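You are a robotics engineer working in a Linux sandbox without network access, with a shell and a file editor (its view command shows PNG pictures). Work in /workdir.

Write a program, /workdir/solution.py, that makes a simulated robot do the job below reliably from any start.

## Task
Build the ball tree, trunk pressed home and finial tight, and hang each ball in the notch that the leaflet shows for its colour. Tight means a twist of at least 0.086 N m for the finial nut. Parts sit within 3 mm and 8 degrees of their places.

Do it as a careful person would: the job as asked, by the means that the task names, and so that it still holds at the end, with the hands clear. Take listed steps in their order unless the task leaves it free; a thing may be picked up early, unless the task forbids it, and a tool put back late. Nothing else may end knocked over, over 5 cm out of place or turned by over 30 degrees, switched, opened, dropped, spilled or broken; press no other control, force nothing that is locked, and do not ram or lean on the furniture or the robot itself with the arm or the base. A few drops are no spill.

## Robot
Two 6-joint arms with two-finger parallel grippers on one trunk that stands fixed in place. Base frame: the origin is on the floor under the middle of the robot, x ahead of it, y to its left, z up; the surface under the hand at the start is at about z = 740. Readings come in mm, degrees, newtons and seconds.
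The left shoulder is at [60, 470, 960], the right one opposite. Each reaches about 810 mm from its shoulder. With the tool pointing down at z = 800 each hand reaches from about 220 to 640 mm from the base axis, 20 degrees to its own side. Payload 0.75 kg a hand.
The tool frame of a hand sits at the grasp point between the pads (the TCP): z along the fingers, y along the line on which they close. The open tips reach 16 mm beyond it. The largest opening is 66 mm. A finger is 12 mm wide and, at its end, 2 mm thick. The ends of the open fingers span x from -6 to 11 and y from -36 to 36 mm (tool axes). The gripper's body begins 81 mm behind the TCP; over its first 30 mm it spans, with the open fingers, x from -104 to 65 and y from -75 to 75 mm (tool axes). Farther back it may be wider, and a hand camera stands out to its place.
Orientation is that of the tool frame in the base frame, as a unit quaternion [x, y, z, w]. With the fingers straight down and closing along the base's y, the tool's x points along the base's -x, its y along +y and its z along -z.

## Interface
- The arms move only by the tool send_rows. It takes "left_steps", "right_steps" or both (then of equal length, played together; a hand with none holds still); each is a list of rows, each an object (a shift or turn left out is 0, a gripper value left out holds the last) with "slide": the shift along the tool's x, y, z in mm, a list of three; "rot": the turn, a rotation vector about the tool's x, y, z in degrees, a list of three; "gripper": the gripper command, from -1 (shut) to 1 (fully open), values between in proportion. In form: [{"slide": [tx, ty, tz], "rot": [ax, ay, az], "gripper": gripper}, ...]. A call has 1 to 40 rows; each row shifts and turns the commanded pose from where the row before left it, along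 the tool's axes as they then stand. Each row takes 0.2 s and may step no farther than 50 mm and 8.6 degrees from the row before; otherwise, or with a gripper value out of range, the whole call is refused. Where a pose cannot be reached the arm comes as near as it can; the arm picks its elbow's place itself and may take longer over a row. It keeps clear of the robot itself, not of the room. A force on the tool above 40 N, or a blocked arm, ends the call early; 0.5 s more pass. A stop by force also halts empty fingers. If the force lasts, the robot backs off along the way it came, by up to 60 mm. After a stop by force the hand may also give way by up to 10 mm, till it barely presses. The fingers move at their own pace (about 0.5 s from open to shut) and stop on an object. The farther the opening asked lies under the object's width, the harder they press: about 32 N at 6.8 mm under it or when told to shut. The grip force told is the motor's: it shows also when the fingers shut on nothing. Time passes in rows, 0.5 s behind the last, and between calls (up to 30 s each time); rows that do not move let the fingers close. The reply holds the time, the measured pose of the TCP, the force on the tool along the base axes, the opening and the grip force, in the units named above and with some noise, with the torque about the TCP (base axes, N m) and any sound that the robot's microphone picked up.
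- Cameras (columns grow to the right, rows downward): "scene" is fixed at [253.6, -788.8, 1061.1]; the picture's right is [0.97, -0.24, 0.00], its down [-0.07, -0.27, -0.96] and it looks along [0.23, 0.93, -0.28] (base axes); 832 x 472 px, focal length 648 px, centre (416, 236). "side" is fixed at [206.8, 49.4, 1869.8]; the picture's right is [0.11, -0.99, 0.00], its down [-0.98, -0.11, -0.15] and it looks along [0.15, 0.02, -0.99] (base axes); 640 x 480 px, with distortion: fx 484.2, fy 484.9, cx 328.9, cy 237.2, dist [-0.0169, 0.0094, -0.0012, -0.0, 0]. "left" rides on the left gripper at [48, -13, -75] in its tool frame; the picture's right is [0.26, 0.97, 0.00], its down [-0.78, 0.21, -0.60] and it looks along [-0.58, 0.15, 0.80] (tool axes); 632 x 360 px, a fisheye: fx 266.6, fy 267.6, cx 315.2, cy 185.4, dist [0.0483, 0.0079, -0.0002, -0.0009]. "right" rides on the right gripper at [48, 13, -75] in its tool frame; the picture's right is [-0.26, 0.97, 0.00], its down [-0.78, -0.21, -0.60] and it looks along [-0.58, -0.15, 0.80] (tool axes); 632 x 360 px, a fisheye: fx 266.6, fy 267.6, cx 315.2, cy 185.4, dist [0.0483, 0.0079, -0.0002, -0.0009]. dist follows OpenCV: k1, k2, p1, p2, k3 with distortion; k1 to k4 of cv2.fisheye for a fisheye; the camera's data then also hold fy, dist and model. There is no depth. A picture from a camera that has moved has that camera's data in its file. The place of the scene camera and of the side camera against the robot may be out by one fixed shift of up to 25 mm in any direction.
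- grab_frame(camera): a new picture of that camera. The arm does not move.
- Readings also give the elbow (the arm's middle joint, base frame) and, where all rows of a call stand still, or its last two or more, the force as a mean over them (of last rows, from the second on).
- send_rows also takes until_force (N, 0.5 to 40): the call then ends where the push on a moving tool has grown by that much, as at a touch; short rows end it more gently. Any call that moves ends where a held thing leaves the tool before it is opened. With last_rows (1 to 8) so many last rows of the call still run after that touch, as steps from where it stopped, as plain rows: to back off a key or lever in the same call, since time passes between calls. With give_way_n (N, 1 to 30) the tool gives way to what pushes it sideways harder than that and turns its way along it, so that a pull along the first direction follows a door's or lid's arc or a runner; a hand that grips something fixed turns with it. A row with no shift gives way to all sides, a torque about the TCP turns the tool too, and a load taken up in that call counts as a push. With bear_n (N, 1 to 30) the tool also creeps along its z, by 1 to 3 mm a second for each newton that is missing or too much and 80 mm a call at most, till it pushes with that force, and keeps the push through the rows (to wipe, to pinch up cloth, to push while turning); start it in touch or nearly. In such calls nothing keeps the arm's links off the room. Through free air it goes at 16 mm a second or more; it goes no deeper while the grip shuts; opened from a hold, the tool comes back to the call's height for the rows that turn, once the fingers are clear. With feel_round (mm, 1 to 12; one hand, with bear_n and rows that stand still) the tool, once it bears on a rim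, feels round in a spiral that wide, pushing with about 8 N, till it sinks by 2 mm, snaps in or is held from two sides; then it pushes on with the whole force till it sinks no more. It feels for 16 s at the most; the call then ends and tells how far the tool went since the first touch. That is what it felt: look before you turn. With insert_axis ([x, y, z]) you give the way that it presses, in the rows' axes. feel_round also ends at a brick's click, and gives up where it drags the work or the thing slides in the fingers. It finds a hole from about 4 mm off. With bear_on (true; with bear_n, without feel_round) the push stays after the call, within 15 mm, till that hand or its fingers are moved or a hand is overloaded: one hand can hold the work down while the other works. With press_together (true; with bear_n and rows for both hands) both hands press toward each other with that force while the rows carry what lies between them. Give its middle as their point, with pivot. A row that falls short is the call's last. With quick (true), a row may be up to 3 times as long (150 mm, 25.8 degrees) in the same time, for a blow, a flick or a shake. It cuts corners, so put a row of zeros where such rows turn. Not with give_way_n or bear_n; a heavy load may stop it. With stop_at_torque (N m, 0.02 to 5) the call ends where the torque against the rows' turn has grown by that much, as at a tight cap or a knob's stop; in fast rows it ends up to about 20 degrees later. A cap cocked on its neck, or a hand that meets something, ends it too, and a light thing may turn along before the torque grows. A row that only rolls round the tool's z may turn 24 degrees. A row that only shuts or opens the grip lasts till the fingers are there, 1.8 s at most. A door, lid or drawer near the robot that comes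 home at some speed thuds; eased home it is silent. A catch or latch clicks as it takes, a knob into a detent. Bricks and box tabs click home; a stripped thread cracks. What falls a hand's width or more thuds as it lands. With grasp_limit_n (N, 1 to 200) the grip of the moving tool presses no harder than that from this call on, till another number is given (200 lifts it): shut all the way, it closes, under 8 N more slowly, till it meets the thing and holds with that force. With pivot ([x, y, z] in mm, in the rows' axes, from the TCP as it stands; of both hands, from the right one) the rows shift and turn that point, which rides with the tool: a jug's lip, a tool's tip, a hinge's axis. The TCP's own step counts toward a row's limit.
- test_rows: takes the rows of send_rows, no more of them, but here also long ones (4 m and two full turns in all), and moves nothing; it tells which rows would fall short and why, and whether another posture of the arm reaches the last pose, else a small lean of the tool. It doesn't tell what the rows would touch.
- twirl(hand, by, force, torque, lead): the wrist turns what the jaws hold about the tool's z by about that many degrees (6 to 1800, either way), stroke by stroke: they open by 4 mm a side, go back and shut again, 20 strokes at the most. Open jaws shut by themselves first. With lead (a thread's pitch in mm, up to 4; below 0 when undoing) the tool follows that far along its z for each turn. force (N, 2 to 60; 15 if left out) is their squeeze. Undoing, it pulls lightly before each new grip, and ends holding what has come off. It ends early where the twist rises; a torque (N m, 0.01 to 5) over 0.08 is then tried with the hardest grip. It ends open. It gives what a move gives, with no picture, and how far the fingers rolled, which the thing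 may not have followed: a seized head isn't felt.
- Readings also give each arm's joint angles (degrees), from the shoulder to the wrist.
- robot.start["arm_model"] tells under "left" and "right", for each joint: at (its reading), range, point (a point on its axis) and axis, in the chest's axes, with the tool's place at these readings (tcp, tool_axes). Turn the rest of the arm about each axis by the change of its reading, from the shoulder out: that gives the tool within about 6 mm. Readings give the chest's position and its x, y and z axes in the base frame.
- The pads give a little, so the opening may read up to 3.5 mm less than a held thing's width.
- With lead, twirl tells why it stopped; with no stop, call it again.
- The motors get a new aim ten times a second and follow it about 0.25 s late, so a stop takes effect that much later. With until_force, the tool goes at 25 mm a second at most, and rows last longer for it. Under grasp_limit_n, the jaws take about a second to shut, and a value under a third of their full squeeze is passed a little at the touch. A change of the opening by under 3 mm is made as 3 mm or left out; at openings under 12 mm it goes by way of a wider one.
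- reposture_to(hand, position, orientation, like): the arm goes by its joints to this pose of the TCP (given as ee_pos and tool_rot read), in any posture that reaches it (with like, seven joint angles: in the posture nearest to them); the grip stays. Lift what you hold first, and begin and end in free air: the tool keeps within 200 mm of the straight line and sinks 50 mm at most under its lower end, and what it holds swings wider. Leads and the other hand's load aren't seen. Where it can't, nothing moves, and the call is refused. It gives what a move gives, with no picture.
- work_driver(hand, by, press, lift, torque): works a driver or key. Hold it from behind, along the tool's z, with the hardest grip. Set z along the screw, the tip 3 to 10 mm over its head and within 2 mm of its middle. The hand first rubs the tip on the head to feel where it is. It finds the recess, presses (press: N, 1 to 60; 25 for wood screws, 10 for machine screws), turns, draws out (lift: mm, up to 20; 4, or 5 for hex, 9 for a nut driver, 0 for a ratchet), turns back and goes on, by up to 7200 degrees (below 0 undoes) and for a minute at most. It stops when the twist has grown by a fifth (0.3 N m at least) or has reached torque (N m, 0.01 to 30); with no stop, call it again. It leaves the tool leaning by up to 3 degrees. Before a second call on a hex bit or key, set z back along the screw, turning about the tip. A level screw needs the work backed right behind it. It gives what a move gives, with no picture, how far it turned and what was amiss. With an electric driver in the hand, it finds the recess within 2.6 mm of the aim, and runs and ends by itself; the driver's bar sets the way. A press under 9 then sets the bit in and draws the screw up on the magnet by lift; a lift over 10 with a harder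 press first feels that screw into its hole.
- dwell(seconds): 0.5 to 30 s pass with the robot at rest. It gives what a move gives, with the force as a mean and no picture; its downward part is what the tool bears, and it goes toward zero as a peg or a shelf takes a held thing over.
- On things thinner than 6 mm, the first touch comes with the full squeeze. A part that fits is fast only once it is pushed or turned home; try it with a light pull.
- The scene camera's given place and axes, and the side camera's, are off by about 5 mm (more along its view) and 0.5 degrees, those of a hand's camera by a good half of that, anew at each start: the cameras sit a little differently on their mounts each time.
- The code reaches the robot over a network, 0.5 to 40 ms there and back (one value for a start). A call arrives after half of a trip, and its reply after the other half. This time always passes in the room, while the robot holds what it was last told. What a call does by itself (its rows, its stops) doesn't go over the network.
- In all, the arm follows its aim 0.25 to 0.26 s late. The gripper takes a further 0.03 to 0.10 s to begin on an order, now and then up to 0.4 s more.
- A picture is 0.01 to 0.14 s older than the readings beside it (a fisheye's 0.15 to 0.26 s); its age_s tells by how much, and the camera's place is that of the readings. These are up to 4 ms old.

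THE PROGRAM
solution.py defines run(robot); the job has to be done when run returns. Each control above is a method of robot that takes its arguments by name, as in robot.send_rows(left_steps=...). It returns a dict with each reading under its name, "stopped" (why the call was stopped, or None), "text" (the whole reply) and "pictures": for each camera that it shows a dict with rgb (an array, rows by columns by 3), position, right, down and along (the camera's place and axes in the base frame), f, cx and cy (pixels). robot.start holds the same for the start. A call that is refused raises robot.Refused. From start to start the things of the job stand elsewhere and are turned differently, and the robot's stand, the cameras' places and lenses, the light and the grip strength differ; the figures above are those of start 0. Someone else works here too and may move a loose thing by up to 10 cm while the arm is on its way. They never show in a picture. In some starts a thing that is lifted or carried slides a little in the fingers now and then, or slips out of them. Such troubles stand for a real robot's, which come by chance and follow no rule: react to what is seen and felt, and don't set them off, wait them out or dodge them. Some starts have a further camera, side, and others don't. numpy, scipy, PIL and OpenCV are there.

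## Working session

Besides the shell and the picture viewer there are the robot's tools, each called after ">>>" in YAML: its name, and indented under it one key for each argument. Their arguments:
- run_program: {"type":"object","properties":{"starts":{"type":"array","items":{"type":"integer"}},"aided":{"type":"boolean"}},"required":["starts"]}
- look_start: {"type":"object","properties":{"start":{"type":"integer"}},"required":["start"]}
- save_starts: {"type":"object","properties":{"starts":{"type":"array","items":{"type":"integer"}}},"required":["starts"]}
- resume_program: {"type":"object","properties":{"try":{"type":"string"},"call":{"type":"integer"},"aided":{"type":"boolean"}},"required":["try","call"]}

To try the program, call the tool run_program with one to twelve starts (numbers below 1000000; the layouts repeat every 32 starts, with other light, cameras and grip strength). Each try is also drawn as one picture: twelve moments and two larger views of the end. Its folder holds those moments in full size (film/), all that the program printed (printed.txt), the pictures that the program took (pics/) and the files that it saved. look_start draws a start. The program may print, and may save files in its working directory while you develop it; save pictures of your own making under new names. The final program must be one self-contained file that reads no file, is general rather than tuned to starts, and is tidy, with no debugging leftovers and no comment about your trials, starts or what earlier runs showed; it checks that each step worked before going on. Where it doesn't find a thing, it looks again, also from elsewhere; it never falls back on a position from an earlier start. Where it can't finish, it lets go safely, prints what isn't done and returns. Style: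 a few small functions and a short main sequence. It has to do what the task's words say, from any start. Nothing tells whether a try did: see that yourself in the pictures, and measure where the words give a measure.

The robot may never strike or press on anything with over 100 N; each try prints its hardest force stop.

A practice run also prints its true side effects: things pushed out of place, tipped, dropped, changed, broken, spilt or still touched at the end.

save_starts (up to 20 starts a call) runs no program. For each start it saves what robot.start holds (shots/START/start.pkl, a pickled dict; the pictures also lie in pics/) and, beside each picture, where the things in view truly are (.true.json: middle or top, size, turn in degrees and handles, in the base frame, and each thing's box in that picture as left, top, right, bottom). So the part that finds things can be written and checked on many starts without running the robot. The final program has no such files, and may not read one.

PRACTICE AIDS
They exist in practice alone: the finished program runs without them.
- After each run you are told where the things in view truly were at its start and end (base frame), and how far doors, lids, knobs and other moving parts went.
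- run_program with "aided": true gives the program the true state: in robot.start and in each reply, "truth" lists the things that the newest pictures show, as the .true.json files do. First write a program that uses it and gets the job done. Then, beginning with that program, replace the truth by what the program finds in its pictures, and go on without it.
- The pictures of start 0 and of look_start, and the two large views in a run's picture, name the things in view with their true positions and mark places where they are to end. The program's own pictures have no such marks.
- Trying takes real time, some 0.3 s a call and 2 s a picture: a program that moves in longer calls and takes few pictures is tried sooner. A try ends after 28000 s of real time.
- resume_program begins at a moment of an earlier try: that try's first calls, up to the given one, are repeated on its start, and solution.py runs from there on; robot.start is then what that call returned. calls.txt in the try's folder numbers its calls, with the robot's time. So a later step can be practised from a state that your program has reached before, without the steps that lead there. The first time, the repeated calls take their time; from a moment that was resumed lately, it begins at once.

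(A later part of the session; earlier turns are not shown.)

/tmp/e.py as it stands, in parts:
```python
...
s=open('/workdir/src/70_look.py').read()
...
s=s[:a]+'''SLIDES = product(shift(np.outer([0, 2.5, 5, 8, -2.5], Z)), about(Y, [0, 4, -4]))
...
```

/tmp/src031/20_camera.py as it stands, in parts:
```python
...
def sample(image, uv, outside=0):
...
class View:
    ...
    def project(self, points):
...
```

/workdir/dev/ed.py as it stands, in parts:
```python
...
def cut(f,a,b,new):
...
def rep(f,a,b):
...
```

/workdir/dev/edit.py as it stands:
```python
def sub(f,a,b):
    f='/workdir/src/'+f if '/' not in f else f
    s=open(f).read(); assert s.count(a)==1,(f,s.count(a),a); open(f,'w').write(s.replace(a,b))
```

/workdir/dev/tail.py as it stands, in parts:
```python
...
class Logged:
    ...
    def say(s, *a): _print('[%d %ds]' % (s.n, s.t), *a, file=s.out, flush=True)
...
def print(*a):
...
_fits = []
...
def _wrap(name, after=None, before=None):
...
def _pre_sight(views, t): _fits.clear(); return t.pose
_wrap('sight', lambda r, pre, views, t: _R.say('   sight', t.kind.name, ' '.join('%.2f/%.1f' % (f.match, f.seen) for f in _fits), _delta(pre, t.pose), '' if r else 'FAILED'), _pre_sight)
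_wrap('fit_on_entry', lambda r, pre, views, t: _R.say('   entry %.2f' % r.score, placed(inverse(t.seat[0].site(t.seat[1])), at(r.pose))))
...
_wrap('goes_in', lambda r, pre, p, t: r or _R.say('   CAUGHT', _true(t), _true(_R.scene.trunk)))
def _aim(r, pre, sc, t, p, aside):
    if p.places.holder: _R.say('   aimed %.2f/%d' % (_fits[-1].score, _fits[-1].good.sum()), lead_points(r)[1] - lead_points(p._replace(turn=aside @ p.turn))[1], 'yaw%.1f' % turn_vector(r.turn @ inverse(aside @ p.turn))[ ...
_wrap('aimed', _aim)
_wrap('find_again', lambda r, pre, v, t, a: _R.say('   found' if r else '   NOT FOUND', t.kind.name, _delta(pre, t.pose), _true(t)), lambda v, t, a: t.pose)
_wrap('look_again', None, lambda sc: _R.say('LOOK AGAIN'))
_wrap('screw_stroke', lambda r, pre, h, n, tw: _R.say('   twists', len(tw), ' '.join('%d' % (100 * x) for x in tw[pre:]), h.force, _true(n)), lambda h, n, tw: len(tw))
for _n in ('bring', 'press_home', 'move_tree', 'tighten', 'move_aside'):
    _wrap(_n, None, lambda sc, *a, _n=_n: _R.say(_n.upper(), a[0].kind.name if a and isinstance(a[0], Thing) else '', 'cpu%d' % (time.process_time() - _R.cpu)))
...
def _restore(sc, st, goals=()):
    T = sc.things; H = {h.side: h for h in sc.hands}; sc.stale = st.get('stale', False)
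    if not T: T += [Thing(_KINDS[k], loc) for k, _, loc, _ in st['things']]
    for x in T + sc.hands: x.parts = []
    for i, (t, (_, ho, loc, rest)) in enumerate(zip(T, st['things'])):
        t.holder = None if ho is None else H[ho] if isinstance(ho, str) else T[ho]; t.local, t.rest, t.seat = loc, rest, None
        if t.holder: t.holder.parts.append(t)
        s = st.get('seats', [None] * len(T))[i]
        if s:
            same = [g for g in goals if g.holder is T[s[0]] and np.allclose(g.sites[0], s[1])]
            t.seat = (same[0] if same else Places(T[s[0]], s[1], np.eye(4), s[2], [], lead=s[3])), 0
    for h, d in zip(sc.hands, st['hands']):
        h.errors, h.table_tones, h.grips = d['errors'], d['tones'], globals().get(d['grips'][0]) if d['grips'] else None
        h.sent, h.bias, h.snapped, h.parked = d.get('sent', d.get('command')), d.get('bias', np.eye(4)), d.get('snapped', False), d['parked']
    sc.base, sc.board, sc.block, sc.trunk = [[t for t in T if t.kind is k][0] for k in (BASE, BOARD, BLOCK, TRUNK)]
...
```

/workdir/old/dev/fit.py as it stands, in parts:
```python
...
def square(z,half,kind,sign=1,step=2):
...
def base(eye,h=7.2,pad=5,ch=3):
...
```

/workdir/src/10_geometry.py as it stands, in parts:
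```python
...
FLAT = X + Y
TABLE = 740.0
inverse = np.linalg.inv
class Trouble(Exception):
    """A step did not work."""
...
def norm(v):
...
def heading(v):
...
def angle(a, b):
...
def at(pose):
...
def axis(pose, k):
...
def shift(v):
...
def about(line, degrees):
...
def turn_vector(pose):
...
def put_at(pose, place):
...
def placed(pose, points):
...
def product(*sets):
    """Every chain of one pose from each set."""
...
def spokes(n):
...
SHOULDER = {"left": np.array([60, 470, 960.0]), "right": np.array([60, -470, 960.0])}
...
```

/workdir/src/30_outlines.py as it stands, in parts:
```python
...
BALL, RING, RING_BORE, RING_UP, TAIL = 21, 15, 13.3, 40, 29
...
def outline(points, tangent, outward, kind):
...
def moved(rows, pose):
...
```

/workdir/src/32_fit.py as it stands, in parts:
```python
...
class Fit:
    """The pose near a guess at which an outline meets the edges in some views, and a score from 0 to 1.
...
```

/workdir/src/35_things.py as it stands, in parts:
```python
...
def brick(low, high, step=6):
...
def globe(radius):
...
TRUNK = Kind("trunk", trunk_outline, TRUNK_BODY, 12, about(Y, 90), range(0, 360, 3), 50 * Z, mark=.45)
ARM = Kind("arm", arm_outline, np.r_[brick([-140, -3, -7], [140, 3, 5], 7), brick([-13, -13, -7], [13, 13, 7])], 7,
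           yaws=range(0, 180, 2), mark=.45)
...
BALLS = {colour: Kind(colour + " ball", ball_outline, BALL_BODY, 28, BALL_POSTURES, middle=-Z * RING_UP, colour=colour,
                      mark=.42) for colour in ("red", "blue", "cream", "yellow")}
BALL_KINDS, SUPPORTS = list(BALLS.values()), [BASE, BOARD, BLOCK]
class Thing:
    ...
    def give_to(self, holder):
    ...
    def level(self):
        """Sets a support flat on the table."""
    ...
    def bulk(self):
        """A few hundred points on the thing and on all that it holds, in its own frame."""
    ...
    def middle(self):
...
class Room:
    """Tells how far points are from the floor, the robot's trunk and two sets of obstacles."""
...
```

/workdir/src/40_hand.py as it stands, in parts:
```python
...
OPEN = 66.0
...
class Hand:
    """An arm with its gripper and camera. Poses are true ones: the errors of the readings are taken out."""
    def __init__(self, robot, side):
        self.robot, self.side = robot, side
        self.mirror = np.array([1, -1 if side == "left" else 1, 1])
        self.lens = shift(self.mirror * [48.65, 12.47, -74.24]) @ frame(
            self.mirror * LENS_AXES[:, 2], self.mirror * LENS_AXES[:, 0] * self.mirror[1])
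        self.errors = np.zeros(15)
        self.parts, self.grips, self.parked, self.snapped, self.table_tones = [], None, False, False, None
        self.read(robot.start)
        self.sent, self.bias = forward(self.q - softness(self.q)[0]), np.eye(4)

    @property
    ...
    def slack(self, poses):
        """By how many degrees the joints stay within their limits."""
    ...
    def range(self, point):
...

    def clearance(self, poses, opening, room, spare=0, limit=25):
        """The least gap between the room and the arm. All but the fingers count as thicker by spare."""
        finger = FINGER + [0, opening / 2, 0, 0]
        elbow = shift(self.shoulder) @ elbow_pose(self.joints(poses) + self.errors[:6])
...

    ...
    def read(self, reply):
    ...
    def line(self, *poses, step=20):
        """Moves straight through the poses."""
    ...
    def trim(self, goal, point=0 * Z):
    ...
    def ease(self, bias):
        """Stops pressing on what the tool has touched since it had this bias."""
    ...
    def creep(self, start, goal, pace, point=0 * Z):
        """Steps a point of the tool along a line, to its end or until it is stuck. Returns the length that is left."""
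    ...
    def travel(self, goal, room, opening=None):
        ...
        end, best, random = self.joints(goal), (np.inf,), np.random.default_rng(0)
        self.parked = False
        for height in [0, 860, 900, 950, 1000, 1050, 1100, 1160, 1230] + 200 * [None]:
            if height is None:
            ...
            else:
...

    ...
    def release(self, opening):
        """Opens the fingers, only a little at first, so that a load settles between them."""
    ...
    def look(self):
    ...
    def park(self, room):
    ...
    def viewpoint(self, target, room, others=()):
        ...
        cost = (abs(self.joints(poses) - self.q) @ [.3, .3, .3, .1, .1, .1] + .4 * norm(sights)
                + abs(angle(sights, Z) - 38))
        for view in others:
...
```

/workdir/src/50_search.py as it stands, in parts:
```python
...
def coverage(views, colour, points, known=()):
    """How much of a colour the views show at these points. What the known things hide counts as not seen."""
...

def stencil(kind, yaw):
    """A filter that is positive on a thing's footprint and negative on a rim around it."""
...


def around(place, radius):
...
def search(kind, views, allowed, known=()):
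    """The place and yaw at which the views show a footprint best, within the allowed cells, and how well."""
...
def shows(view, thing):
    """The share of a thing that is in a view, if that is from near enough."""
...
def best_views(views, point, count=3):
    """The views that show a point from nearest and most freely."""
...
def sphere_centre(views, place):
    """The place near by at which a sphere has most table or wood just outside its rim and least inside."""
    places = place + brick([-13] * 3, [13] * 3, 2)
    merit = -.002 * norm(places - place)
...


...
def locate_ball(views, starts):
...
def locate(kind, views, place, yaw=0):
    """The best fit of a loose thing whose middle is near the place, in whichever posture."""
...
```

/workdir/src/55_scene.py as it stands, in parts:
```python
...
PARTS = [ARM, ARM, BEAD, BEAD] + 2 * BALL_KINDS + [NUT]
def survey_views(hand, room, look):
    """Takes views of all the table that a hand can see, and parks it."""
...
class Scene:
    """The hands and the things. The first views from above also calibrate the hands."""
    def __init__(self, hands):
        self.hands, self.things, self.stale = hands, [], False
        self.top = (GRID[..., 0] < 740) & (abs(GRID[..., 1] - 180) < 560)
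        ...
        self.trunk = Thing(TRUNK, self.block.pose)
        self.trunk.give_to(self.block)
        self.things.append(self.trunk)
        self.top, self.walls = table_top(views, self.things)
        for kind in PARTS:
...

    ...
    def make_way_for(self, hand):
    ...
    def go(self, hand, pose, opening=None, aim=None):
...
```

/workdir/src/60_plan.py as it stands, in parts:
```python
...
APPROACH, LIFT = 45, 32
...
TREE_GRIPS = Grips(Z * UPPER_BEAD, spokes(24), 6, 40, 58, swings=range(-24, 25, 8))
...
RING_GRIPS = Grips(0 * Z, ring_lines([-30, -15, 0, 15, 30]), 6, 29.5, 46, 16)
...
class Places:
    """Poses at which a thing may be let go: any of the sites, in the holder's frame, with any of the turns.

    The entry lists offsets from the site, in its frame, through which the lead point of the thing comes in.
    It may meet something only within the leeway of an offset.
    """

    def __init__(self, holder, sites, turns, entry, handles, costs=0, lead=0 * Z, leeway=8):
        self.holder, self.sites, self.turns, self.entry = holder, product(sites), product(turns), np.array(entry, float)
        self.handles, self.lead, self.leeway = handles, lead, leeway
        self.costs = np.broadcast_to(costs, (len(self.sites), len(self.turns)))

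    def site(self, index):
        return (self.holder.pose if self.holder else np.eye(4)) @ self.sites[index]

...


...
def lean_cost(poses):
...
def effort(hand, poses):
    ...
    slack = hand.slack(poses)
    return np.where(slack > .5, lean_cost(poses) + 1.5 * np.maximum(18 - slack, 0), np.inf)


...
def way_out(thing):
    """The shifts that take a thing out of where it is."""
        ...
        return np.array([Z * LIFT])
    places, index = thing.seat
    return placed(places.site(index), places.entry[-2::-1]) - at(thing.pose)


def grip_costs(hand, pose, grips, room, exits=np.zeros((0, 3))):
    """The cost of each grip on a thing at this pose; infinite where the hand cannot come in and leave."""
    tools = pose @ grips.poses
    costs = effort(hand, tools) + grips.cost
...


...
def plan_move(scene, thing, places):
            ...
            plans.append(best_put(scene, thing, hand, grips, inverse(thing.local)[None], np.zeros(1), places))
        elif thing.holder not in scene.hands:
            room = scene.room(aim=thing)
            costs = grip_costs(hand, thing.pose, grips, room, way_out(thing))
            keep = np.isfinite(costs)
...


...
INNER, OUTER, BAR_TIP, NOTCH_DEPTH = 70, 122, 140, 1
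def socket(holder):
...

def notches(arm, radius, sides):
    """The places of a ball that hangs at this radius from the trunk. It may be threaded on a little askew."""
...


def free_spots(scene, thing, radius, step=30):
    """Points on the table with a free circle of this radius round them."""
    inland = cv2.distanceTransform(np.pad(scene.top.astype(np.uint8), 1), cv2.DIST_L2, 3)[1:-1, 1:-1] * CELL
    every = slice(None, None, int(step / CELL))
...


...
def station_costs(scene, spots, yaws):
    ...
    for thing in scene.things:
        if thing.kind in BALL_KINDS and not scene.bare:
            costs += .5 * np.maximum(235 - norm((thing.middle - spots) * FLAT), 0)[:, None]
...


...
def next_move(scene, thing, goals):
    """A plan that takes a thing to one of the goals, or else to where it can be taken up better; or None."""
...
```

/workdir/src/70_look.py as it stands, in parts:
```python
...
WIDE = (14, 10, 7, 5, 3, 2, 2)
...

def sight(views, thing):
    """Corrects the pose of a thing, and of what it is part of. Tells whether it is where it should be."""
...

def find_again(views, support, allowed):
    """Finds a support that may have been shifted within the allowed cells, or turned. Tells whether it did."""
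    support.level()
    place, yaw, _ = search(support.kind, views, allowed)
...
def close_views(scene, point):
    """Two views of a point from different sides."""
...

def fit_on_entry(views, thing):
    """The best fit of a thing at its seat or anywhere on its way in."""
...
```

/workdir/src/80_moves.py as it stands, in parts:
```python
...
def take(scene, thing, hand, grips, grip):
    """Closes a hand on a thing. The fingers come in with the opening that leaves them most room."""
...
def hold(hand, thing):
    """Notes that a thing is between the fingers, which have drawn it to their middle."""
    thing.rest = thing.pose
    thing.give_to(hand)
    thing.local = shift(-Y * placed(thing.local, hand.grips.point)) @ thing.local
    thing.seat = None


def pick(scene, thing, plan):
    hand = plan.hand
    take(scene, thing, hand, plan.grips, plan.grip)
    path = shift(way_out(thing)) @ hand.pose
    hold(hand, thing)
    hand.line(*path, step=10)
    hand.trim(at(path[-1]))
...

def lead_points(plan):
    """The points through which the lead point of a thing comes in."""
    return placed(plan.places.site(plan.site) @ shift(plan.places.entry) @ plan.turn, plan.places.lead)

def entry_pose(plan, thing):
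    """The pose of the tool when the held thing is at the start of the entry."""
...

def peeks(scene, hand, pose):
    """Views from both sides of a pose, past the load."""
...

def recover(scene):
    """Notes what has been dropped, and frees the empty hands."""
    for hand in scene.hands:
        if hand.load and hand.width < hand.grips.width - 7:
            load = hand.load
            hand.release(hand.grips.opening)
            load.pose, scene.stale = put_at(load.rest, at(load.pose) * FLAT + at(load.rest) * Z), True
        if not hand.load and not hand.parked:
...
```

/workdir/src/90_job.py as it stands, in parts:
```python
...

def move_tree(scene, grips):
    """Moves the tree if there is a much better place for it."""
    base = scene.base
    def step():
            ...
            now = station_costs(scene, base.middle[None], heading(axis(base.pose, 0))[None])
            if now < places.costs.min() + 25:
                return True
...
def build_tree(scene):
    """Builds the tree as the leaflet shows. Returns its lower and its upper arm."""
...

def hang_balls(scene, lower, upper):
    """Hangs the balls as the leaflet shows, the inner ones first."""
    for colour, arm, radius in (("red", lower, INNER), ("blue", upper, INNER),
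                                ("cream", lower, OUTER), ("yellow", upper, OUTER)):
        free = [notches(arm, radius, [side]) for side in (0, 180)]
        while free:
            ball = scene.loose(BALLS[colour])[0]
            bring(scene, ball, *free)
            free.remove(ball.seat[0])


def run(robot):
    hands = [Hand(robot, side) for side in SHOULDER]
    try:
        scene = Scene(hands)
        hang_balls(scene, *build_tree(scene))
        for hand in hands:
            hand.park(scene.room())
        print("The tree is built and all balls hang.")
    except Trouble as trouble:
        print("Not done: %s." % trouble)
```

```bash
cd /workdir; cp -r src /tmp/src_032; cat dev/ed.py; grep -h "TREE_GRIPS" runs/03*/out.txt | cut -c1-130; grep -h " entry " runs/032*/out.txt | sed 's/.*entry//' | tr '\n' ';' | tr -s ' '; sed -n 1,30p src/10_geometry.py; cat dev/dry2.py
```

```text
import sys,re; sys.path.insert(0,'/workdir/dev')
from edit import sub
def cut(f,a,b,new):
    p='/workdir/src/'+f; s=open(p).read(); i=s.index(a); j=s.index(b,i) if b else len(s); open(p,'w').write(s[:i]+new+s[j:])
def rep(f,a,b):
    p='/workdir/src/'+f; s=open(p).read(); assert s.count(a)==1,(f,a,s.count(a)); open(p,'w').write(s.replace(a,b))
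[1162 1559s]  PICK base left TREE_GRIPS cost9 lean0>0 to table [465. 430. 768.] x-125 z(0>0)
[1178 1582s]  PUT base left TREE_GRIPS cost6 lean2>1 to table [465. 430. 768.] x55 z(0>0)
[1540 1850s]  PICK base left TREE_GRIPS cost6 lean0>0 to table [435. 505. 768.] x-115 z(0>0)
[1554 1869s]  PUT base left TREE_GRIPS cost6 lean3>1 to table [480. 475. 768.] x60 z(0>0)
[1004 1280s]  PICK base left TREE_GRIPS cost15 lean0>0 to table [480. 400. 768.] x-130 z(0>0)
[1013 1296s]  PUT base left TREE_GRIPS cost18 lean2>0 to table [480. 400. 768.] x-130 z(0>0)
[1058 1413s]  PICK base left TREE_GRIPS cost8 lean0>0 to table [480. 475. 768.] x-120 z(0>0)
[1075 1441s]  PUT base left TREE_GRIPS cost6 lean1>0 to table [480. 475. 768.] x60 z(0>0)
 0.63 [ 0.2 -0.2 0.6]; 0.64 [-0.4 0.3 0. ]; 0.80 [-0.1 0.3 0.2]; 0.70 [-0.2 -0.5 1.3]; 0.94 [-0.1 -0. 0.6]; 0.88 [0.2 0.1 0.7]; 0.52 [ 1.4 -0.3 0.4]; 0.50 [0.5 0.7 0.9]; 0.23 [1.5 0.2 6.4]; 0.45 [ 0.6 -1.7 -1. ]; 0.60 [0.6 0.7 1.3]; 0.58 [-1. 0.7 0.7]; 0.53 [0.7 0. 1.2]; 0.55 [-1.5 -0.1 0.6]; 0.52 [-0.2 -1.6 2.1]; 0.61 [-0.2 -0.2 0.5]; 0.60 [ 0.6 -0.3 0.2]; 0.75 [ 0.1 0.2 -0.2]; 0.69 [-0. 0. 0.2]; 0.92 [ 0. -0.2 0.7]; 0.88 [0.1 0.2 1.2]; 0.52 [-0.9 1.2 1.1]; 0.62 [-0.1 -0.9 0.1]; 0.59 [ 0.6 -0.2 -0.4]; 0.61 [-0.6 0.6 0.4]; 0.53 [0.7 1. 0.9]; 0.62 [-1.3 0.3 0.6]; 0.52 [-1. 0.1 0.4]; 0.55 [ 0.8 -0.3 1.3]; 0.58 [0.3 0.1 0.4]; 0.59 [ 0.5 0.1 -0.1]; 0.73 [ 0.4 -0.1 0. ]; 0.74 [-0.1 -0. 0.1]; 0.95 [-0. 0. 0.4]; 0.87 [-0. 0.1 1.1]; 0.15 [1. 1.9 1.9]; 0.20 [ 0.1 -0.5 7.1]; 0.15 [-0.7 -0.7 -2.4]; 0.17 [ 0.9 -0.2 11.6]; 0.48 [ 0.5 -1.3 1.1]; 0.64 [-0.2 -0.2 0.6]; 0.64 [-0.3 -0.2 0. ]; 0.78 [-0.2 -0.2 0.1]; 0.76 [0. 0.1 0.5]; 0.94 [0. 0.3 0.2]; 0.92 [ 0. -0.2 0.7]; 0.51 [ 0.1 -0.3 0.4]; 0.61 [-0.5 0. 0.9]; 0.63 [1.1 2.2 2.5];"""Builds the ball tree and hangs its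 balls.

Lengths are in mm and angles in degrees. A pose is a 4 x 4 matrix; most functions also take arrays of poses.
"""
import collections
import copy
import itertools
from functools import cached_property

import cv2
import numpy as np
from scipy.optimize import least_squares
from scipy.spatial import cKDTree
from scipy.spatial.transform import Rotation

X, Y, Z = np.eye(3)
FLAT = X + Y
TABLE = 740.0
inverse = np.linalg.inv


class Trouble(Exception):
    """A step did not work."""


# ---------------------------------------------------------------- geometry

def norm(v):
    return np.sqrt(np.square(v).sum(-1))

import sys; sys.path.insert(0,'/workdir/dev')
from dry import *
PL=[]; BAD=[]
def do(sc,t,goal,log):
    for k in range(3):
        G=goal()
        t.rest=t.pose; p=next_move(sc,t,G) if t.kind is not BASE else cheapest_plan(sc,t,G)
        if not p: log.append('NOPLAN'); BAD.append(1); why(sc,t); PL.append(plot(sc,None)); return None
        pick=t.pose@p.grip; t.give_to(None); t.pose=p.places.site(p.site)@p.turn
        kind='' if p.places in G else 'H' if p.places.holder else 'T' if t.tilt<45 else 'L'
        log.append('%s%d>%d%s'%(p.hand.side[0],lean(pick),lean(t.pose@p.grip),kind))
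        if p.places in G: t.give_to(p.places.holder); return p
    log.append('CYCLE'); BAD.append(1)
def job(s,seed=0):
    sc=fake(s,seed); out=[]; L=sc.hands[0]; t0=time.time(); BAD.clear()
    def step(name,t,goal):
        log=[]; p=do(sc,t,goal,log); out.append(name+':'+','.join(log)); return p
    def cost(): return station_costs(sc,sc.base.middle[None],np.array([heading(axis(sc.base.pose,0))]))[0,0]
    of=lambda k:sorted([t for t in sc.things if t.kind is k],key=lambda t:norm(t.middle-sc.base.middle))
    step('tr',sc.trunk,lambda:[socket(sc.base)])
    step('mv',sc.base,lambda:[stations(sc,PRESS_GRIPS)]); out.append('c%d r%d'%(cost(),L.range(sc.base.middle)))
    A,B=of(ARM),of(BEAD)
    step('a',A[0],lambda:[on_trunk(sc.base,LOWER_ARM,7,about(Z,[0,180]),HUB_GRIPS)])
    step('b',B[0],lambda:[on_trunk(sc.base,LOWER_BEAD,16,about(Z,range(0,360,90)),BEAD_GRIPS)])
    step('a',A[1],lambda:[on_trunk(sc.base,UPPER_ARM,7,about(Z,[90,270]),HUB_GRIPS)])
    def mv(g):
        c=cost(); best=stations(sc,g).costs.min(); out.append('c%d/%d'%(c,best))
        if c>best+25: step('mv',sc.base,lambda:[stations(sc,g)])
        out.append('r%d'%L.range(sc.base.middle))
    mv(SHANK_TOP_GRIPS)
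    step('b',B[1],lambda:[on_trunk(sc.base,UPPER_BEAD,16,about(Z,range(0,360,90)),BEAD_GRIPS)])
    step('n',of(NUT)[0],lambda:[on_stud(sc.base)])
    if not np.isfinite(grip_costs(L,of(NUT)[0].pose,NUT_TOP_GRIPS,sc.room(aim=of(NUT)[0]))).any(): out.append('NOTIGHT')
    mv(TREE_GRIPS)
    out.append('@%d,%d'%tuple(sc.base.middle[:2]))
    for col,arm,r in () if BAD or 'T' in sys.argv else (('red',A[0],70),('blue',A[1],70),('cream',A[0],122),('yellow',A[1],122)):
        sides=[0,180]
        for t in of(BALLS[col]):
            p=step(col[0].upper()+('_' if t.tilt>45 else ''),t,lambda:[notches(arm,r,sides)])
            if p: sides.pop(p.site)
    print(s,' '.join(out),'%.0fs'%(time.time()-t0),flush=True)
if __name__=='__main__':
    for s in eval(sys.argv[1]): job(s,0)
    if PL: mont(PL[:6],2,scale=.6,rgb=False)
```

```bash
cd /workdir; cat > /tmp/e1.py <<'E'
import sys; sys.path.insert(0,'/workdir/dev')
from ed import *
# ---- hand
rep('40_hand.py','''        self.parts, self.grips, self.parked, self.snapped, self.table_tones = [], None, False, False, None
        self.read(robot.start)
''','''        self.parts, self.grips, self.parked, self.snapped, self.table_tones = [], None, False, False, None
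        self.read(robot.start)
        self.goal, self.origin, self.shunned = self.pose, self.pose, []
''')
rep('40_hand.py','''    def clearance(self''','''    def dislike(self, poses):
        """A cost for poses like those at which the present step has met trouble."""
        return sum(60 * np.exp(-np.square((poses - bad) / [.75, .75, .75, 90]).sum((-2, -1))) for bad in self.shunned)

    def clearance(self''')
rep('40_hand.py','''        self.parked = False
        for height''','''        self.goal, self.parked = goal, False
        for height''')
rep('40_hand.py','''                + abs(angle(sights, Z) - 38))''','''                + abs(angle(sights, Z) - 38) + self.dislike(poses))''')
rep('60_plan.py','''lean_cost(poses) + 1.5 * np.maximum(18 - slack, 0), np.inf)''','''lean_cost(poses) + 1.5 * np.maximum(18 - slack, 0) + hand.dislike(poses), np.inf)''')
# ---- places
rep('60_plan.py','''    The entry lists offsets from the site, in its frame, through which the lead point of the thing comes in.
    It may meet something only within the leeway of an offset.
    """

    def __init__(self, holder, sites, turns, entry, handles, costs=0, lead=0 * Z, leeway=8):
        self.holder, self.sites, self.turns, self.entry = holder, product(sites), product(turns), np.array(entry, float)
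        self.handles, self.lead, self.leeway = handles, lead, leeway
''','''    The entry lists offsets from the site, in its frame, through which the lead point of the thing comes in, in steps
    as long as the paces. The second offset is the mouth. The thing may be stopped only within the leeway of an offset.
    """

    def __init__(self, holder, sites, turns, entry, handles, costs=0, lead=0 * Z, leeway=8, paces=(6, 2.5, 9)):
        self.holder, self.sites, self.turns, self.entry = holder, product(sites), product(turns), np.array(entry, float)
        self.handles, self.lead, self.leeway, self.paces = handles, lead, leeway, paces
''')
cut('60_plan.py','''    places, index = thing.seat
''','\n\ndef grip_costs','''    places, index = thing.seat
    out = placed(places.site(index), places.entry[0]) - at(thing.pose)
    return np.array([out * Z, out])
''')
cut('60_plan.py','def notches','\n\ndef free_spots','''def notch(arm, side, radius):
    """The place of a ball that hangs at this radius from the trunk. It may be threaded on a little askew."""
    yaws, pitches, rolls = np.array(list(itertools.product((-12, 0, 12), range(-21, 22, 7), range(-30, 31, 15)))).T
    turns = product(about(Z, yaws) @ about(Y, pitches) @ about(X, rolls), about(Z, [0, 180]))
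    entry = [[BAR_TIP + 22 - radius, 0, 11.5], [BAR_TIP - 5 - radius, 0, 11.5], [0, 0, 11.5], [0, 0, 2.5]]
    return Places(arm, about(Z, side) @ shift([radius, 0, NOTCH_DEPTH - RING_BORE]), turns, entry, [RING_GRIPS],
                  np.repeat(abs(yaws) + .7 * abs(pitches) + .7 * abs(rolls), 2), paces=(6, 6, 2.5))
''')
rep('60_plan.py','if thing.kind in BALL_KINDS and not scene.bare:','if thing.kind in BALL_KINDS and not thing.holder and not scene.bare:')
rep('55_scene.py','''        self.hands, self.things, self.stale = hands, [], False''','''        self.hands, self.things, self.stale, self.troubled = hands, [], False, False''')
rep('55_scene.py','''        self.trunk.give_to(self.block)
''','''        self.trunk.give_to(self.block)
        self.trunk.seat = socket(self.block), 0
''')
# ---- search
rep('50_search.py','''def stencil(''','''def colour_share(views, kind, middles):
    """How much of its colour the views show for a round thing with its middle at each of these places."""
    return coverage(views, kind.colour, middles[..., None, :] + globe(13)).mean(-1)


def stencil(''')
rep('50_search.py','place + brick([-13] * 3, [13] * 3, 2)','place + brick([-13, -13, -13], [13, 13, 19], 2)')
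# ---- look
cut('70_look.py','def sight(','\n\ndef find_again','''def swing_arms(views, tree):
    """Finds how the arms are turned within their play on the trunk, which is taken to be midway between them."""
    arms, swings, yaws = [part for part in tree.parts if part.kind is ARM], np.array([0, 3, -3, 6, -6, 9, -9]), []
    for arm in arms:
        fits = [Fit(views, arm.own_outline, start, [.7, .7, .7, .3, .3, 2], WIDE[1:]) for start in arm.pose @ about(Z, swings)]
        best = fits[np.argmax([fit.good.sum() for fit in fits] - abs(swings))]
        yaws.append(heading(axis(inverse(tree.pose) @ best.pose, 0)))
    midway = np.mean([(yaw + 45) % 90 - 45 for yaw in yaws] or 0)
    tree.pose = tree.pose @ about(Z, midway)
    for arm, yaw in zip(arms, yaws):
        arm.local = put_at(about(Z, yaw - midway), at(arm.local))


def sight(views, thing):
    """Corrects the pose of a thing, and of what it is part of. Tells whether it is where it should be."""
    root = thing.root
    if root.kind in SUPPORTS:
        root.level()
    spread = [3, 3, 2, .6, .6, 2] if root.kind in SUPPORTS else [3, 3, 1.5, 2, 2, 5]
    before, root.pose = root.pose, Fit(views, root.outline, root.pose, spread, WIDE).pose
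    swing_arms(views, root)
    if all(Fit(views, member.own_outline, member.pose, [.5] * 6, (3, 2)).match < member.kind.mark - .1
           for member in root.family if member is root or member.kind in (TRUNK, ARM)):
        root.pose = before
        return False
    return True
''')
cut('70_look.py','def fit_on_entry',None,'''def believed(views, thing, fit):
    if thing.kind in BALL_KINDS:
        return colour_share(views, thing.kind, placed(fit.pose, thing.kind.middle)) > .25
    return fit.score > thing.mark


def fit_on_entry(views, thing):
    """The best fit of a thing at its seat or anywhere on its way in."""
    places, site = thing.seat
    offsets = np.r_[places.entry[1:], [0 * Z]]
    offsets = np.concatenate([np.linspace(a, b, int(norm(b - a) / 5) + 2) for a, b in zip(offsets, offsets[1:])])
    points = placed(places.site(site), offsets)
    if thing.kind in BALL_KINDS:
        shares = colour_share(views, thing.kind, points + thing.kind.middle)
        points = points[shares >= .7 * shares.max()]
        return locate_ball(views, product(put_at(places.site(site), points), about(Z, [-15, 0, 15])))
    fits = [Fit(views, thing.outline, start, [1, 1, 2, 2, 2, 4], WIDE[3:]) for start in put_at(thing.pose, points)]
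    return max(fits, key=lambda fit: fit.score - .002 * norm(at(fit.pose) - at(places.site(site))))


def refit(scene, views, thing, radius=110):
    """Finds a thing on its seat, or else where it was; a round one also within the radius. Tells whether it did."""
    if thing.seat:
        fit = fit_on_entry(views, thing)
    elif thing.kind.colour == "wood":
        along = axis(thing.pose, 2 if thing.kind is TRUNK else 0)
        fit = locate(thing.kind, views, thing.middle, heading(along) if thing.kind in (ARM, TRUNK) else 0)
    else:
        others = [other for other in scene.things if other is not thing and other.kind is thing.kind]
        fit = locate(thing.kind, views, search(thing.kind, views, around(thing.middle, radius), others)[0])
    if not believed(views, thing, fit):
        return False
    thing.pose = thing.rest = fit.pose
    return True


def examine(scene, thing):
    """Finds the exact pose of a thing that is not held, and of the balls next to it."""
    point = placed(thing.pose, (thing.bulk.min(0) + thing.bulk.max(0)) / 2)
    views, root = close_views(scene, point), thing.root
    if root.kind in SUPPORTS and not find_again(views, root, around(root.middle, 130)):
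        scene.stale = True
        raise Trouble("the %s is not where it was" % root.kind.name)
    if thing.kind not in SUPPORTS and not refit(scene, views, thing):
        thing.give_to(None)
        thing.seat, scene.stale = None, True
        raise Trouble("the %s is not where it was" % thing.kind.name)
    for ball in scene.loose(*BALL_KINDS):
        if (ball is not thing and norm(ball.middle - point) < 130 and min(shows(view, ball) for view in views) > .7
                and colour_share(views, ball.kind, ball.middle) < .45):
            refit(scene, views, ball)


def look_again(scene):
    """Surveys the table anew, since something has moved."""
    views = []
    for hand in sorted(scene.hands, key=lambda hand: hand.parked):
        scene.make_way_for(hand)
        room = Room([scene.walls, brick([200, -700, 850], [800, 900, 850], 15)],
                    [thing.points for thing in scene.things if not thing.root.holder])
        views += survey_views(hand, room, look)
    known = []
    for support in scene.loose(*SUPPORTS):
        place = search(support.kind, views, scene.top & around(support.middle, 200), known)[0]
        find_again(best_views(views, place), support, around(place, 20))
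        known += support.family
    loose = scene.loose(TRUNK, *PARTS)
    known += [thing for thing in loose if refit(scene, best_views(views, thing.middle), thing, 10)]
    for thing in loose:
        if thing not in known:
            place, yaw, likeness = search(thing.kind, views, scene.top, known)
            if likeness > .25:
                thing.pose = thing.rest = locate(thing.kind, best_views(views, place), place, yaw).pose
                known.append(thing)
    scene.stale = False
''')
# ---- moves
rep('80_moves.py','''    thing.rest = thing.pose
    thing.give_to(hand)
    thing.local = shift(-Y * placed(thing.local, hand.grips.point)) @ thing.local
    thing.seat = None
''','''    thing.rest, hand.origin = thing.pose, hand.pose
    thing.give_to(hand)
    thing.local = shift(-Y * placed(thing.local, hand.grips.point)) @ thing.local


def take_out(hand):
    """Takes the load up, or out of its seat."""
    path = shift(way_out(hand.load)) @ hand.pose
    hand.line(*path, step=10)
    hand.trim(at(path[-1]))
    hand.load.seat = None
''')
cut('80_moves.py','def pick(','\n\ndef lead_points','''def pick(scene, thing, plan):
    take(scene, thing, plan.hand, plan.grips, plan.grip)
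    hold(plan.hand, thing)
    take_out(plan.hand)
    look(plan.hand)
''')
cut('80_moves.py','def peeks(',None,'''PEEKS = np.array([[0, aside, -back] for aside in (12, 25, 38) for back in (0, 25)])


def peeks(scene, hand, pose, marks):
    """Views from a pose and from both sides of it, there where the marks show best past the fingers and the load."""
    hand.line(pose)
    views = [look(hand)]
    for side in (-1, 1):
        stands = pose @ shift(PEEKS * [1, side, 1])
        hidden = sample(views[0].hidden, views[0].project(placed(views[0].tool @ inverse(stands), marks)), 1) > 0
        free = (hand.slack(stands) > 1) & (hand.gaps(stands, hand.width, scene.room()) > 10)
        if free.any():
            hand.line(stands[free][np.argmax((PEEKS @ [0, .005, .006] - hidden.mean(1))[free])])
            views.append(look(hand))
    return views


def aim(scene, thing, plan):
    """Sets the pose of a place's holder right by what is seen close to the mouth."""
    holder, mouth, pose = plan.places.holder, lead_points(plan)[1], entry_pose(plan, thing)

    def near_mouth(eye):
        rows = holder.outline(eye)
        return rows[norm(placed(holder.pose, rows[:, :3]) - mouth) < 45]

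    marks = near_mouth(placed(inverse(holder.pose) @ pose, at(plan.hand.lens)))[:, :3]
    views = peeks(scene, plan.hand, pose, placed(holder.pose, marks))
    if not sight(views, holder):
        scene.stale = True
        raise Trouble("the %s is not where it was" % holder.kind.name)
    spread = [1.5, 1.5, .7, .1, .1, .3 if holder.kind is ARM else 4]
    change = Fit(views, near_mouth, holder.pose, spread, WIDE[3:], shift(mouth)).pose @ inverse(holder.pose)
    holder.root.pose = change @ holder.root.pose


def goes_in(plan, thing):
    """Takes the held thing along the entry. Tells whether it got through; if not, it has been taken back out."""
    hand, points, lead = plan.hand, lead_points(plan), placed(thing.local, plan.places.lead)
    hand.line(entry_pose(plan, thing))
    hand.trim(points[0], lead)
    bias, thing.seat = hand.bias, (plan.places, plan.site) if plan.places.keeps else None
    for k, pace in zip(range(1, len(points)), plan.places.paces):
        if hand.creep(points[k - 1], points[k], pace, lead) > plan.places.leeway:
            for k in range(k, 0, -1):
                hand.creep(points[k], points[k - 1], 9, lead)
            thing.seat = None
            return False
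    hand.ease(bias)
    return True


ASIDES = np.r_[about(Z, [0, 0, 4, -4]), shift(spokes(4)), about(Z, [7, -7]), shift(2 * spokes(8)[1::2])]


def put(scene, thing, plan):
    """Lets go of the held thing at its place. If it is caught on the way in, it is tried a little aside."""
    hand = plan.hand
    scene.go(hand, entry_pose(plan, thing))
    for aside in ASIDES:
        if plan.places.holder:
            aim(scene, thing, plan)
        else:
            look(hand)
        attempt = plan._replace(turn=aside @ plan.turn)
        if goes_in(attempt, thing):
            return let_go(hand, plan.places.site(plan.site) @ attempt.turn)
    raise Trouble("the %s does not go in" % thing.kind.name)


def let_go(hand, pose):
    """Leaves the load at this pose, on its seat if it has one."""
    load = hand.load
    hand.release(hand.grips.opening)
    load.pose = load.rest = pose
    load.give_to(load.seat and load.seat[0].holder)
    back_off(hand)


def back_off(hand):
    hand.line(hand.pose @ shift(-Z * APPROACH), step=10)


def put_back(scene, hand):
    """Lets go of the load where it was taken up."""
    above = shift(Z * LIFT) @ hand.origin
    scene.go(hand, above)
    hand.creep(at(above), at(hand.origin), 4)
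    let_go(hand, hand.load.rest)


def recover(scene):
    """Notes what has been dropped, and frees the hands from what they are at."""
    scene.troubled = False
    for hand in scene.hands:
        load = hand.load
        if load and hand.width < hand.grips.width - 7:
            scene.stale = not load.seat
            below = put_at(load.rest, at(load.pose) * FLAT + at(load.rest) * Z)
            let_go(hand, put_at(load.pose, at(load.seat[0].site(load.seat[1]))) if load.seat else below)
        elif load and load.seat:
            take_out(hand)
        elif not load and not hand.parked:
            hand.release(max(hand.width, 44))
            if hand.clearance(hand.pose, hand.width, scene.room()) < 15:
                back_off(hand)


def persist(scene, step, tries=6):
    """Repeats a step until it tells that it is done, so long as it does not meet trouble too often."""
    for hand in scene.hands:
        hand.shunned = []
    for _ in range(4 * tries):
        try:
            if scene.troubled:
                recover(scene)
            if scene.stale:
                look_again(scene)
            if step():
                return
        except Trouble as trouble:
            print("Trouble: %s." % trouble)
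            scene.troubled, tries = True, tries - 1
            for hand in scene.hands:
                hand.shunned.append(hand.goal)
            if not tries:
                raise
    raise Trouble("no way to go on was found")


def seated(thing):
    return bool(thing.seat) and norm(at(thing.pose) - at(thing.seat[0].site(thing.seat[1]))) < 5


def move_once(scene, thing, plan):
    """Makes the next move of a plan: takes the thing up, or puts it down."""
    (put if thing.holder is plan.hand else pick)(scene, thing, plan)


def neighbours(scene, thing, gap):
    """The loose parts that come closer to a thing than the gap, as seen from above; the nearest first."""
    tree = cKDTree(thing.points * FLAT)
    gaps = {other: tree.query(other.points * FLAT)[0].min() for other in scene.loose(*PARTS) if other is not thing}
    return sorted((other for other in gaps if gaps[other] < gap), key=gaps.get)


def on_its_tail(thing):
    return thing.kind in BALL_KINDS and thing.tilt < 30 and thing.middle[2] < TABLE + TAIL + 5


def move_aside(scene, others):
    """Moves the first of these things that can be moved. Tells whether there was one."""
    for other in others:
        if next_move(scene, other, []):
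            examine(scene, other)
            for _ in range(2):
                plan = next_move(scene, other, [])
                if not plan:
                    raise Trouble("the %s is in the way" % other.kind.name)
                move_once(scene, other, plan)
            return True
    return False


def bring(scene, thing, *goals):
    """Takes a thing to one of the goals, by way of stopovers if need be, and sees that it is there."""
    def step():
        for hand in scene.hands:
            if hand.load not in (None, thing):
                put_back(scene, hand)
        if thing.holder not in scene.hands:
            examine(scene, thing)
            if seated(thing) and thing.seat[0] in goals:
                return True
            if not thing.holder and not on_its_tail(thing) and move_aside(scene, filter(on_its_tail, neighbours(scene, thing, 4))):
                return False
        plan = next_move(scene, thing, goals)
        if plan:
            move_once(scene, thing, plan)
        elif thing.holder in scene.hands:
            put_back(scene, thing.holder)
        elif not move_aside(scene, neighbours(scene, thing, 150)):
            raise Trouble("the hands cannot get at the %s" % thing.kind.name)

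    persist(scene, step)
    if thing.kind not in BALL_KINDS:
        yaw = heading(axis(thing.local, 0)) if thing.kind is ARM else 90 * round(heading(axis(thing.local, 0)) / 90)
        thing.local = thing.seat[0].sites[0] @ about(Z, yaw)
''')
rep('60_plan.py','''        self.costs = np.broadcast_to(costs, (len(self.sites), len(self.turns)))
''','''        self.costs = np.broadcast_to(costs, (len(self.sites), len(self.turns)))
        self.keeps = len(entry) > 3
''')
# ---- job
rep('90_job.py','def move_tree(scene, grips):\n    """Moves the tree if there is a much better place for it."""','def move_tree(scene, grips, margin=25):\n    """Moves the tree if another place is better by the margin."""')
rep('90_job.py','places.costs.min() + 25','places.costs.min() + margin')
cut('90_job.py','def hang_balls',None,'''def hang_balls(scene, lower, upper):
    """Hangs the balls as the leaflet shows. On each half of an arm the inner one has to go on first."""
    halves = [[(BALLS[inner], notch(arm, side, INNER)), (BALLS[outer], notch(arm, side, OUTER))]
              for arm, inner, outer in ((lower, "red", "cream"), (upper, "blue", "yellow")) for side in (0, 180)]
    failures = collections.Counter()
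    while any(halves):
        free = [half[0] for half in halves if half]
        ball = min(scene.loose(*dict(free)), key=lambda ball: (failures[ball], BALL_KINDS.index(ball.kind)))
        if failures[ball] > 1:
            raise Trouble("the %s could not be hung" % ball.kind.name)
        try:
            bring(scene, ball, *[place for kind, place in free if kind is ball.kind])
            halves = [[(kind, place) for kind, place in half if place is not ball.seat[0]] for half in halves]
        except Trouble:
            failures[ball] += 1
            persist(scene, lambda: empty_hands(scene))
            move_tree(scene, TREE_GRIPS)


def empty_hands(scene):
    for hand in scene.hands:
        if hand.load:
            put_back(scene, hand)
    return True


def stand_down(scene):
    """Lets go of all things and takes the hands out of the way."""
    scene.stale = False
    with contextlib.suppress(Trouble):
        persist(scene, lambda: empty_hands(scene), 2)
    for hand in scene.hands:
        with contextlib.suppress(Trouble):
            hand.release(OPEN if hand.load else hand.width)
            hand.park(scene.room())


def run(robot):
    try:
        scene = Scene([Hand(robot, side) for side in SHOULDER])
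    except Trouble as trouble:
        return print("Nothing is done: %s." % trouble)
    try:
        hang_balls(scene, *build_tree(scene))
        print("The tree is built and all balls hang.")
    except Trouble as trouble:
        print("Not done: %s. Not on the tree: %s." % (trouble, ", ".join(
            thing.kind.name for thing in scene.things if thing.kind not in SUPPORTS and thing.root is not scene.base)))
    stand_down(scene)
''')
rep('10_geometry.py','import copy\n','import contextlib\nimport copy\n')
rep('80_moves.py','''        for hand in scene.hands:
            if hand.load not in (None, thing):
                put_back(scene, hand)
        if thing.holder not in scene.hands:
''','''        if thing.holder not in scene.hands:
            empty_hands(scene)
''')
cut('90_job.py','def empty_hands','def stand_down','')
rep('80_moves.py','def recover(','''def empty_hands(scene):
    for hand in scene.hands:
        if hand.load:
            put_back(scene, hand)
    return True


def recover(''')
# ---- harness
cut('../dev/tail.py','def _aim(r','_wrap(\'find_again\'','''def _aim(r, pre, sc, t, p): _R.say('   aimed %.2f/%d' % (_fits[-1].score, _fits[-1].good.sum()), lead_points(p)[1] - pre[0], 'yaw%.1f' % turn_vector(_fits[-1].pose @ inverse(pre[1]))[2], _yaws(sc))
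def _yaws(sc):
    o = []
    for a in [sc.trunk] + [a for a in sc.base.parts if a.kind is ARM]:
        T = [t for t in _R.truth or [] if ('notched' if a.kind is ARM else 'trunk') in t['name'] and (a.kind is TRUNK or abs(t['centre'][2] - at(a.pose)[2]) < 10)]
        o.append('%+.0f' % ((heading(axis(a.pose, 0)) - T[0]['yaw'] + 45) % 90 - 45) if T else '-')
    return 'dy ' + ' '.join(o)
_wrap('aim', _aim, lambda sc, t, p: (lead_points(p)[1], p.places.holder.pose))
_wrap('believed', lambda r, pre, v, t, f: t.kind in BALL_KINDS and _R.say('   share %.2f' % colour_share(v, t.kind, placed(f.pose, t.kind.middle))))
''')
rep('../dev/tail.py',"' '.join('%.2f/%.1f' % (f.match, f.seen) for f in _fits)","' '.join('%.2f/%.1f' % (f.match, f.seen) for f in _fits[:1] + _fits[1 + 7 * sum(p.kind is ARM for p in t.root.parts):])")
rep('../dev/tail.py',"'tighten', 'move_aside'):","'tighten', 'put_back', 'stand_down'):")
rep('../dev/tail.py',"_wrap('look_again'","_wrap('move_aside', lambda r, pre, sc, o: r and _R.say('MOVED ASIDE'))\n_wrap('look_again'")
rep('../dev/tail.py',"sc.stale = st.get('stale', False)","sc.stale = st.get('stale', False); sc.troubled = False")
E
python3 /tmp/e1.py && dev/mk.sh; grep -n "copy\." src/*.py | head -3; cat dev/dry.py | head -40
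```

```text
2116 solution.py
src/45_calibrate.py:9:    view = copy.copy(view)
import sys; sys.path.insert(0,'/workdir/dev')
from lib import *
START=pickle.load(open('/workdir/shots/0/start.pkl','rb'))
def fake(s,seed=0):
    rng=np.random.default_rng(s+100*seed); rb=Stub(); rb.start=START; sc=Scene.__new__(Scene); sc.hands=[Hand(rb,h) for h in SHOULDER]; sc.things=T=true_things(TRUTH0[str(s)]); sc.lost=set()
    sc.base,sc.board,sc.block,sc.trunk=[[t for t in T if t.kind is k][0] for k in (BASE,BOARD,BLOCK,TRUNK)]; sc.trunk.give_to(sc.block)
    b=sc.board.middle; x0=min(b[0]-165,min(t.middle[0] for t in T)-18); lx=max(b[0]+200,max(t.middle[0] for t in T if t.middle[1]<b[1]+260)+70)
    top=(GRID[...,0]>x0)&(GRID[...,0]<x0+700)&(GRID[...,1]>b[1]-380)&(GRID[...,1]<b[1]+860)&~((GRID[...,0]>lx)&(GRID[...,1]<b[1]+170))
    top=top.astype(np.uint8); border=cv2.morphologyEx(top,cv2.MORPH_GRADIENT,np.ones((4,4)))*(GRID[...,0]>x0+10)*(GRID[...,1]>b[1]-370)
    feet=GRID[::3,::3][border[::3,::3]>0]; sc.walls=np.concatenate([feet+(Z+.4*X)*h for h in range(0,420,10)]); sc.top=top>0
    for t in T:
        if t.kind in BALL_KINDS and t.tilt>45:
            c=t.middle*FLAT+Z*761; R0=put_at(t.pose,0*Z); O=Room([u.points for u in T if u is not t],floor=0); best=-99
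            for i in range(40):
                p=t.kind.posed(c,about(Z,rng.uniform(0,360))@R0); g=O.distance(placed(p,RING_POINTS)).min()
                if g>best: best=g; t.pose=p
                if g>-3: break
    return sc
def lean(p): return angle(axis(p,2),-Z)
def apply(sc,t,p):
    pick=t.pose@p.grip; t.give_to(None); pl=p.places; t.pose=shift(-placed(put_at(pl.site(p.site),0*Z),pl.entry[-1]))@p.path[-1]@inverse(p.grip)
    return '%s%d>%d'%(p.hand.side[0],lean(pick),lean(p.path[-1]))
def why(sc,t):
    print('   WHY',t.kind.name,t.middle,show(t.pose),'ranges',[int(h.range(t.middle)) for h in sc.hands],'near',[(u.kind.name[:5],int(cKDTree(u.points).query(t.points)[0].min())) for u in sorted([u for u in sc.things if u is not t],key=lambda u:cKDTree(u.points).query(t.points)[0].min())[:4]],'wall',int(cKDTree(sc.walls).query(t.middle)[0]))
    for h in sc.hands:
        for g in HANDLES[t.kind]:
            e=effort(h,t.pose@g.poses); c=grip_costs(h,t.pose,g,sc.room(aim=t),way_out(t)); c0=grip_costs(h,t.pose,g,Room([],[t.points]),way_out(t))
            if np.isfinite(e).any(): print('      ',h.side,g.width,'reach',np.isfinite(e).sum(),'alone',np.isfinite(c0).sum(),'free',np.isfinite(c).sum())
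def plot(sc,name='/workdir/v/a.png'):
    im=np.full((750,1300,3),255,np.uint8); P=lambda p:np.c_[800-p[:,1],900-p[:,0]].astype(int)
    for u in P(sc.walls[sc.walls[:,2]<745]): cv2.circle(im,tuple(u.tolist()),1,(0,0,0),-1)
    col={'wood':(60,120,180),'green':(0,160,0),'red':(0,0,220),'blue':(200,50,0),'cream':(160,160,160),'yellow':(0,200,220)}
    for t in sc.things:
        for u in P(t.points): cv2.circle(im,tuple(u.tolist()),1,col[t.kind.colour],-1)
    if name: cv2.imwrite(name,im)
    return im
```

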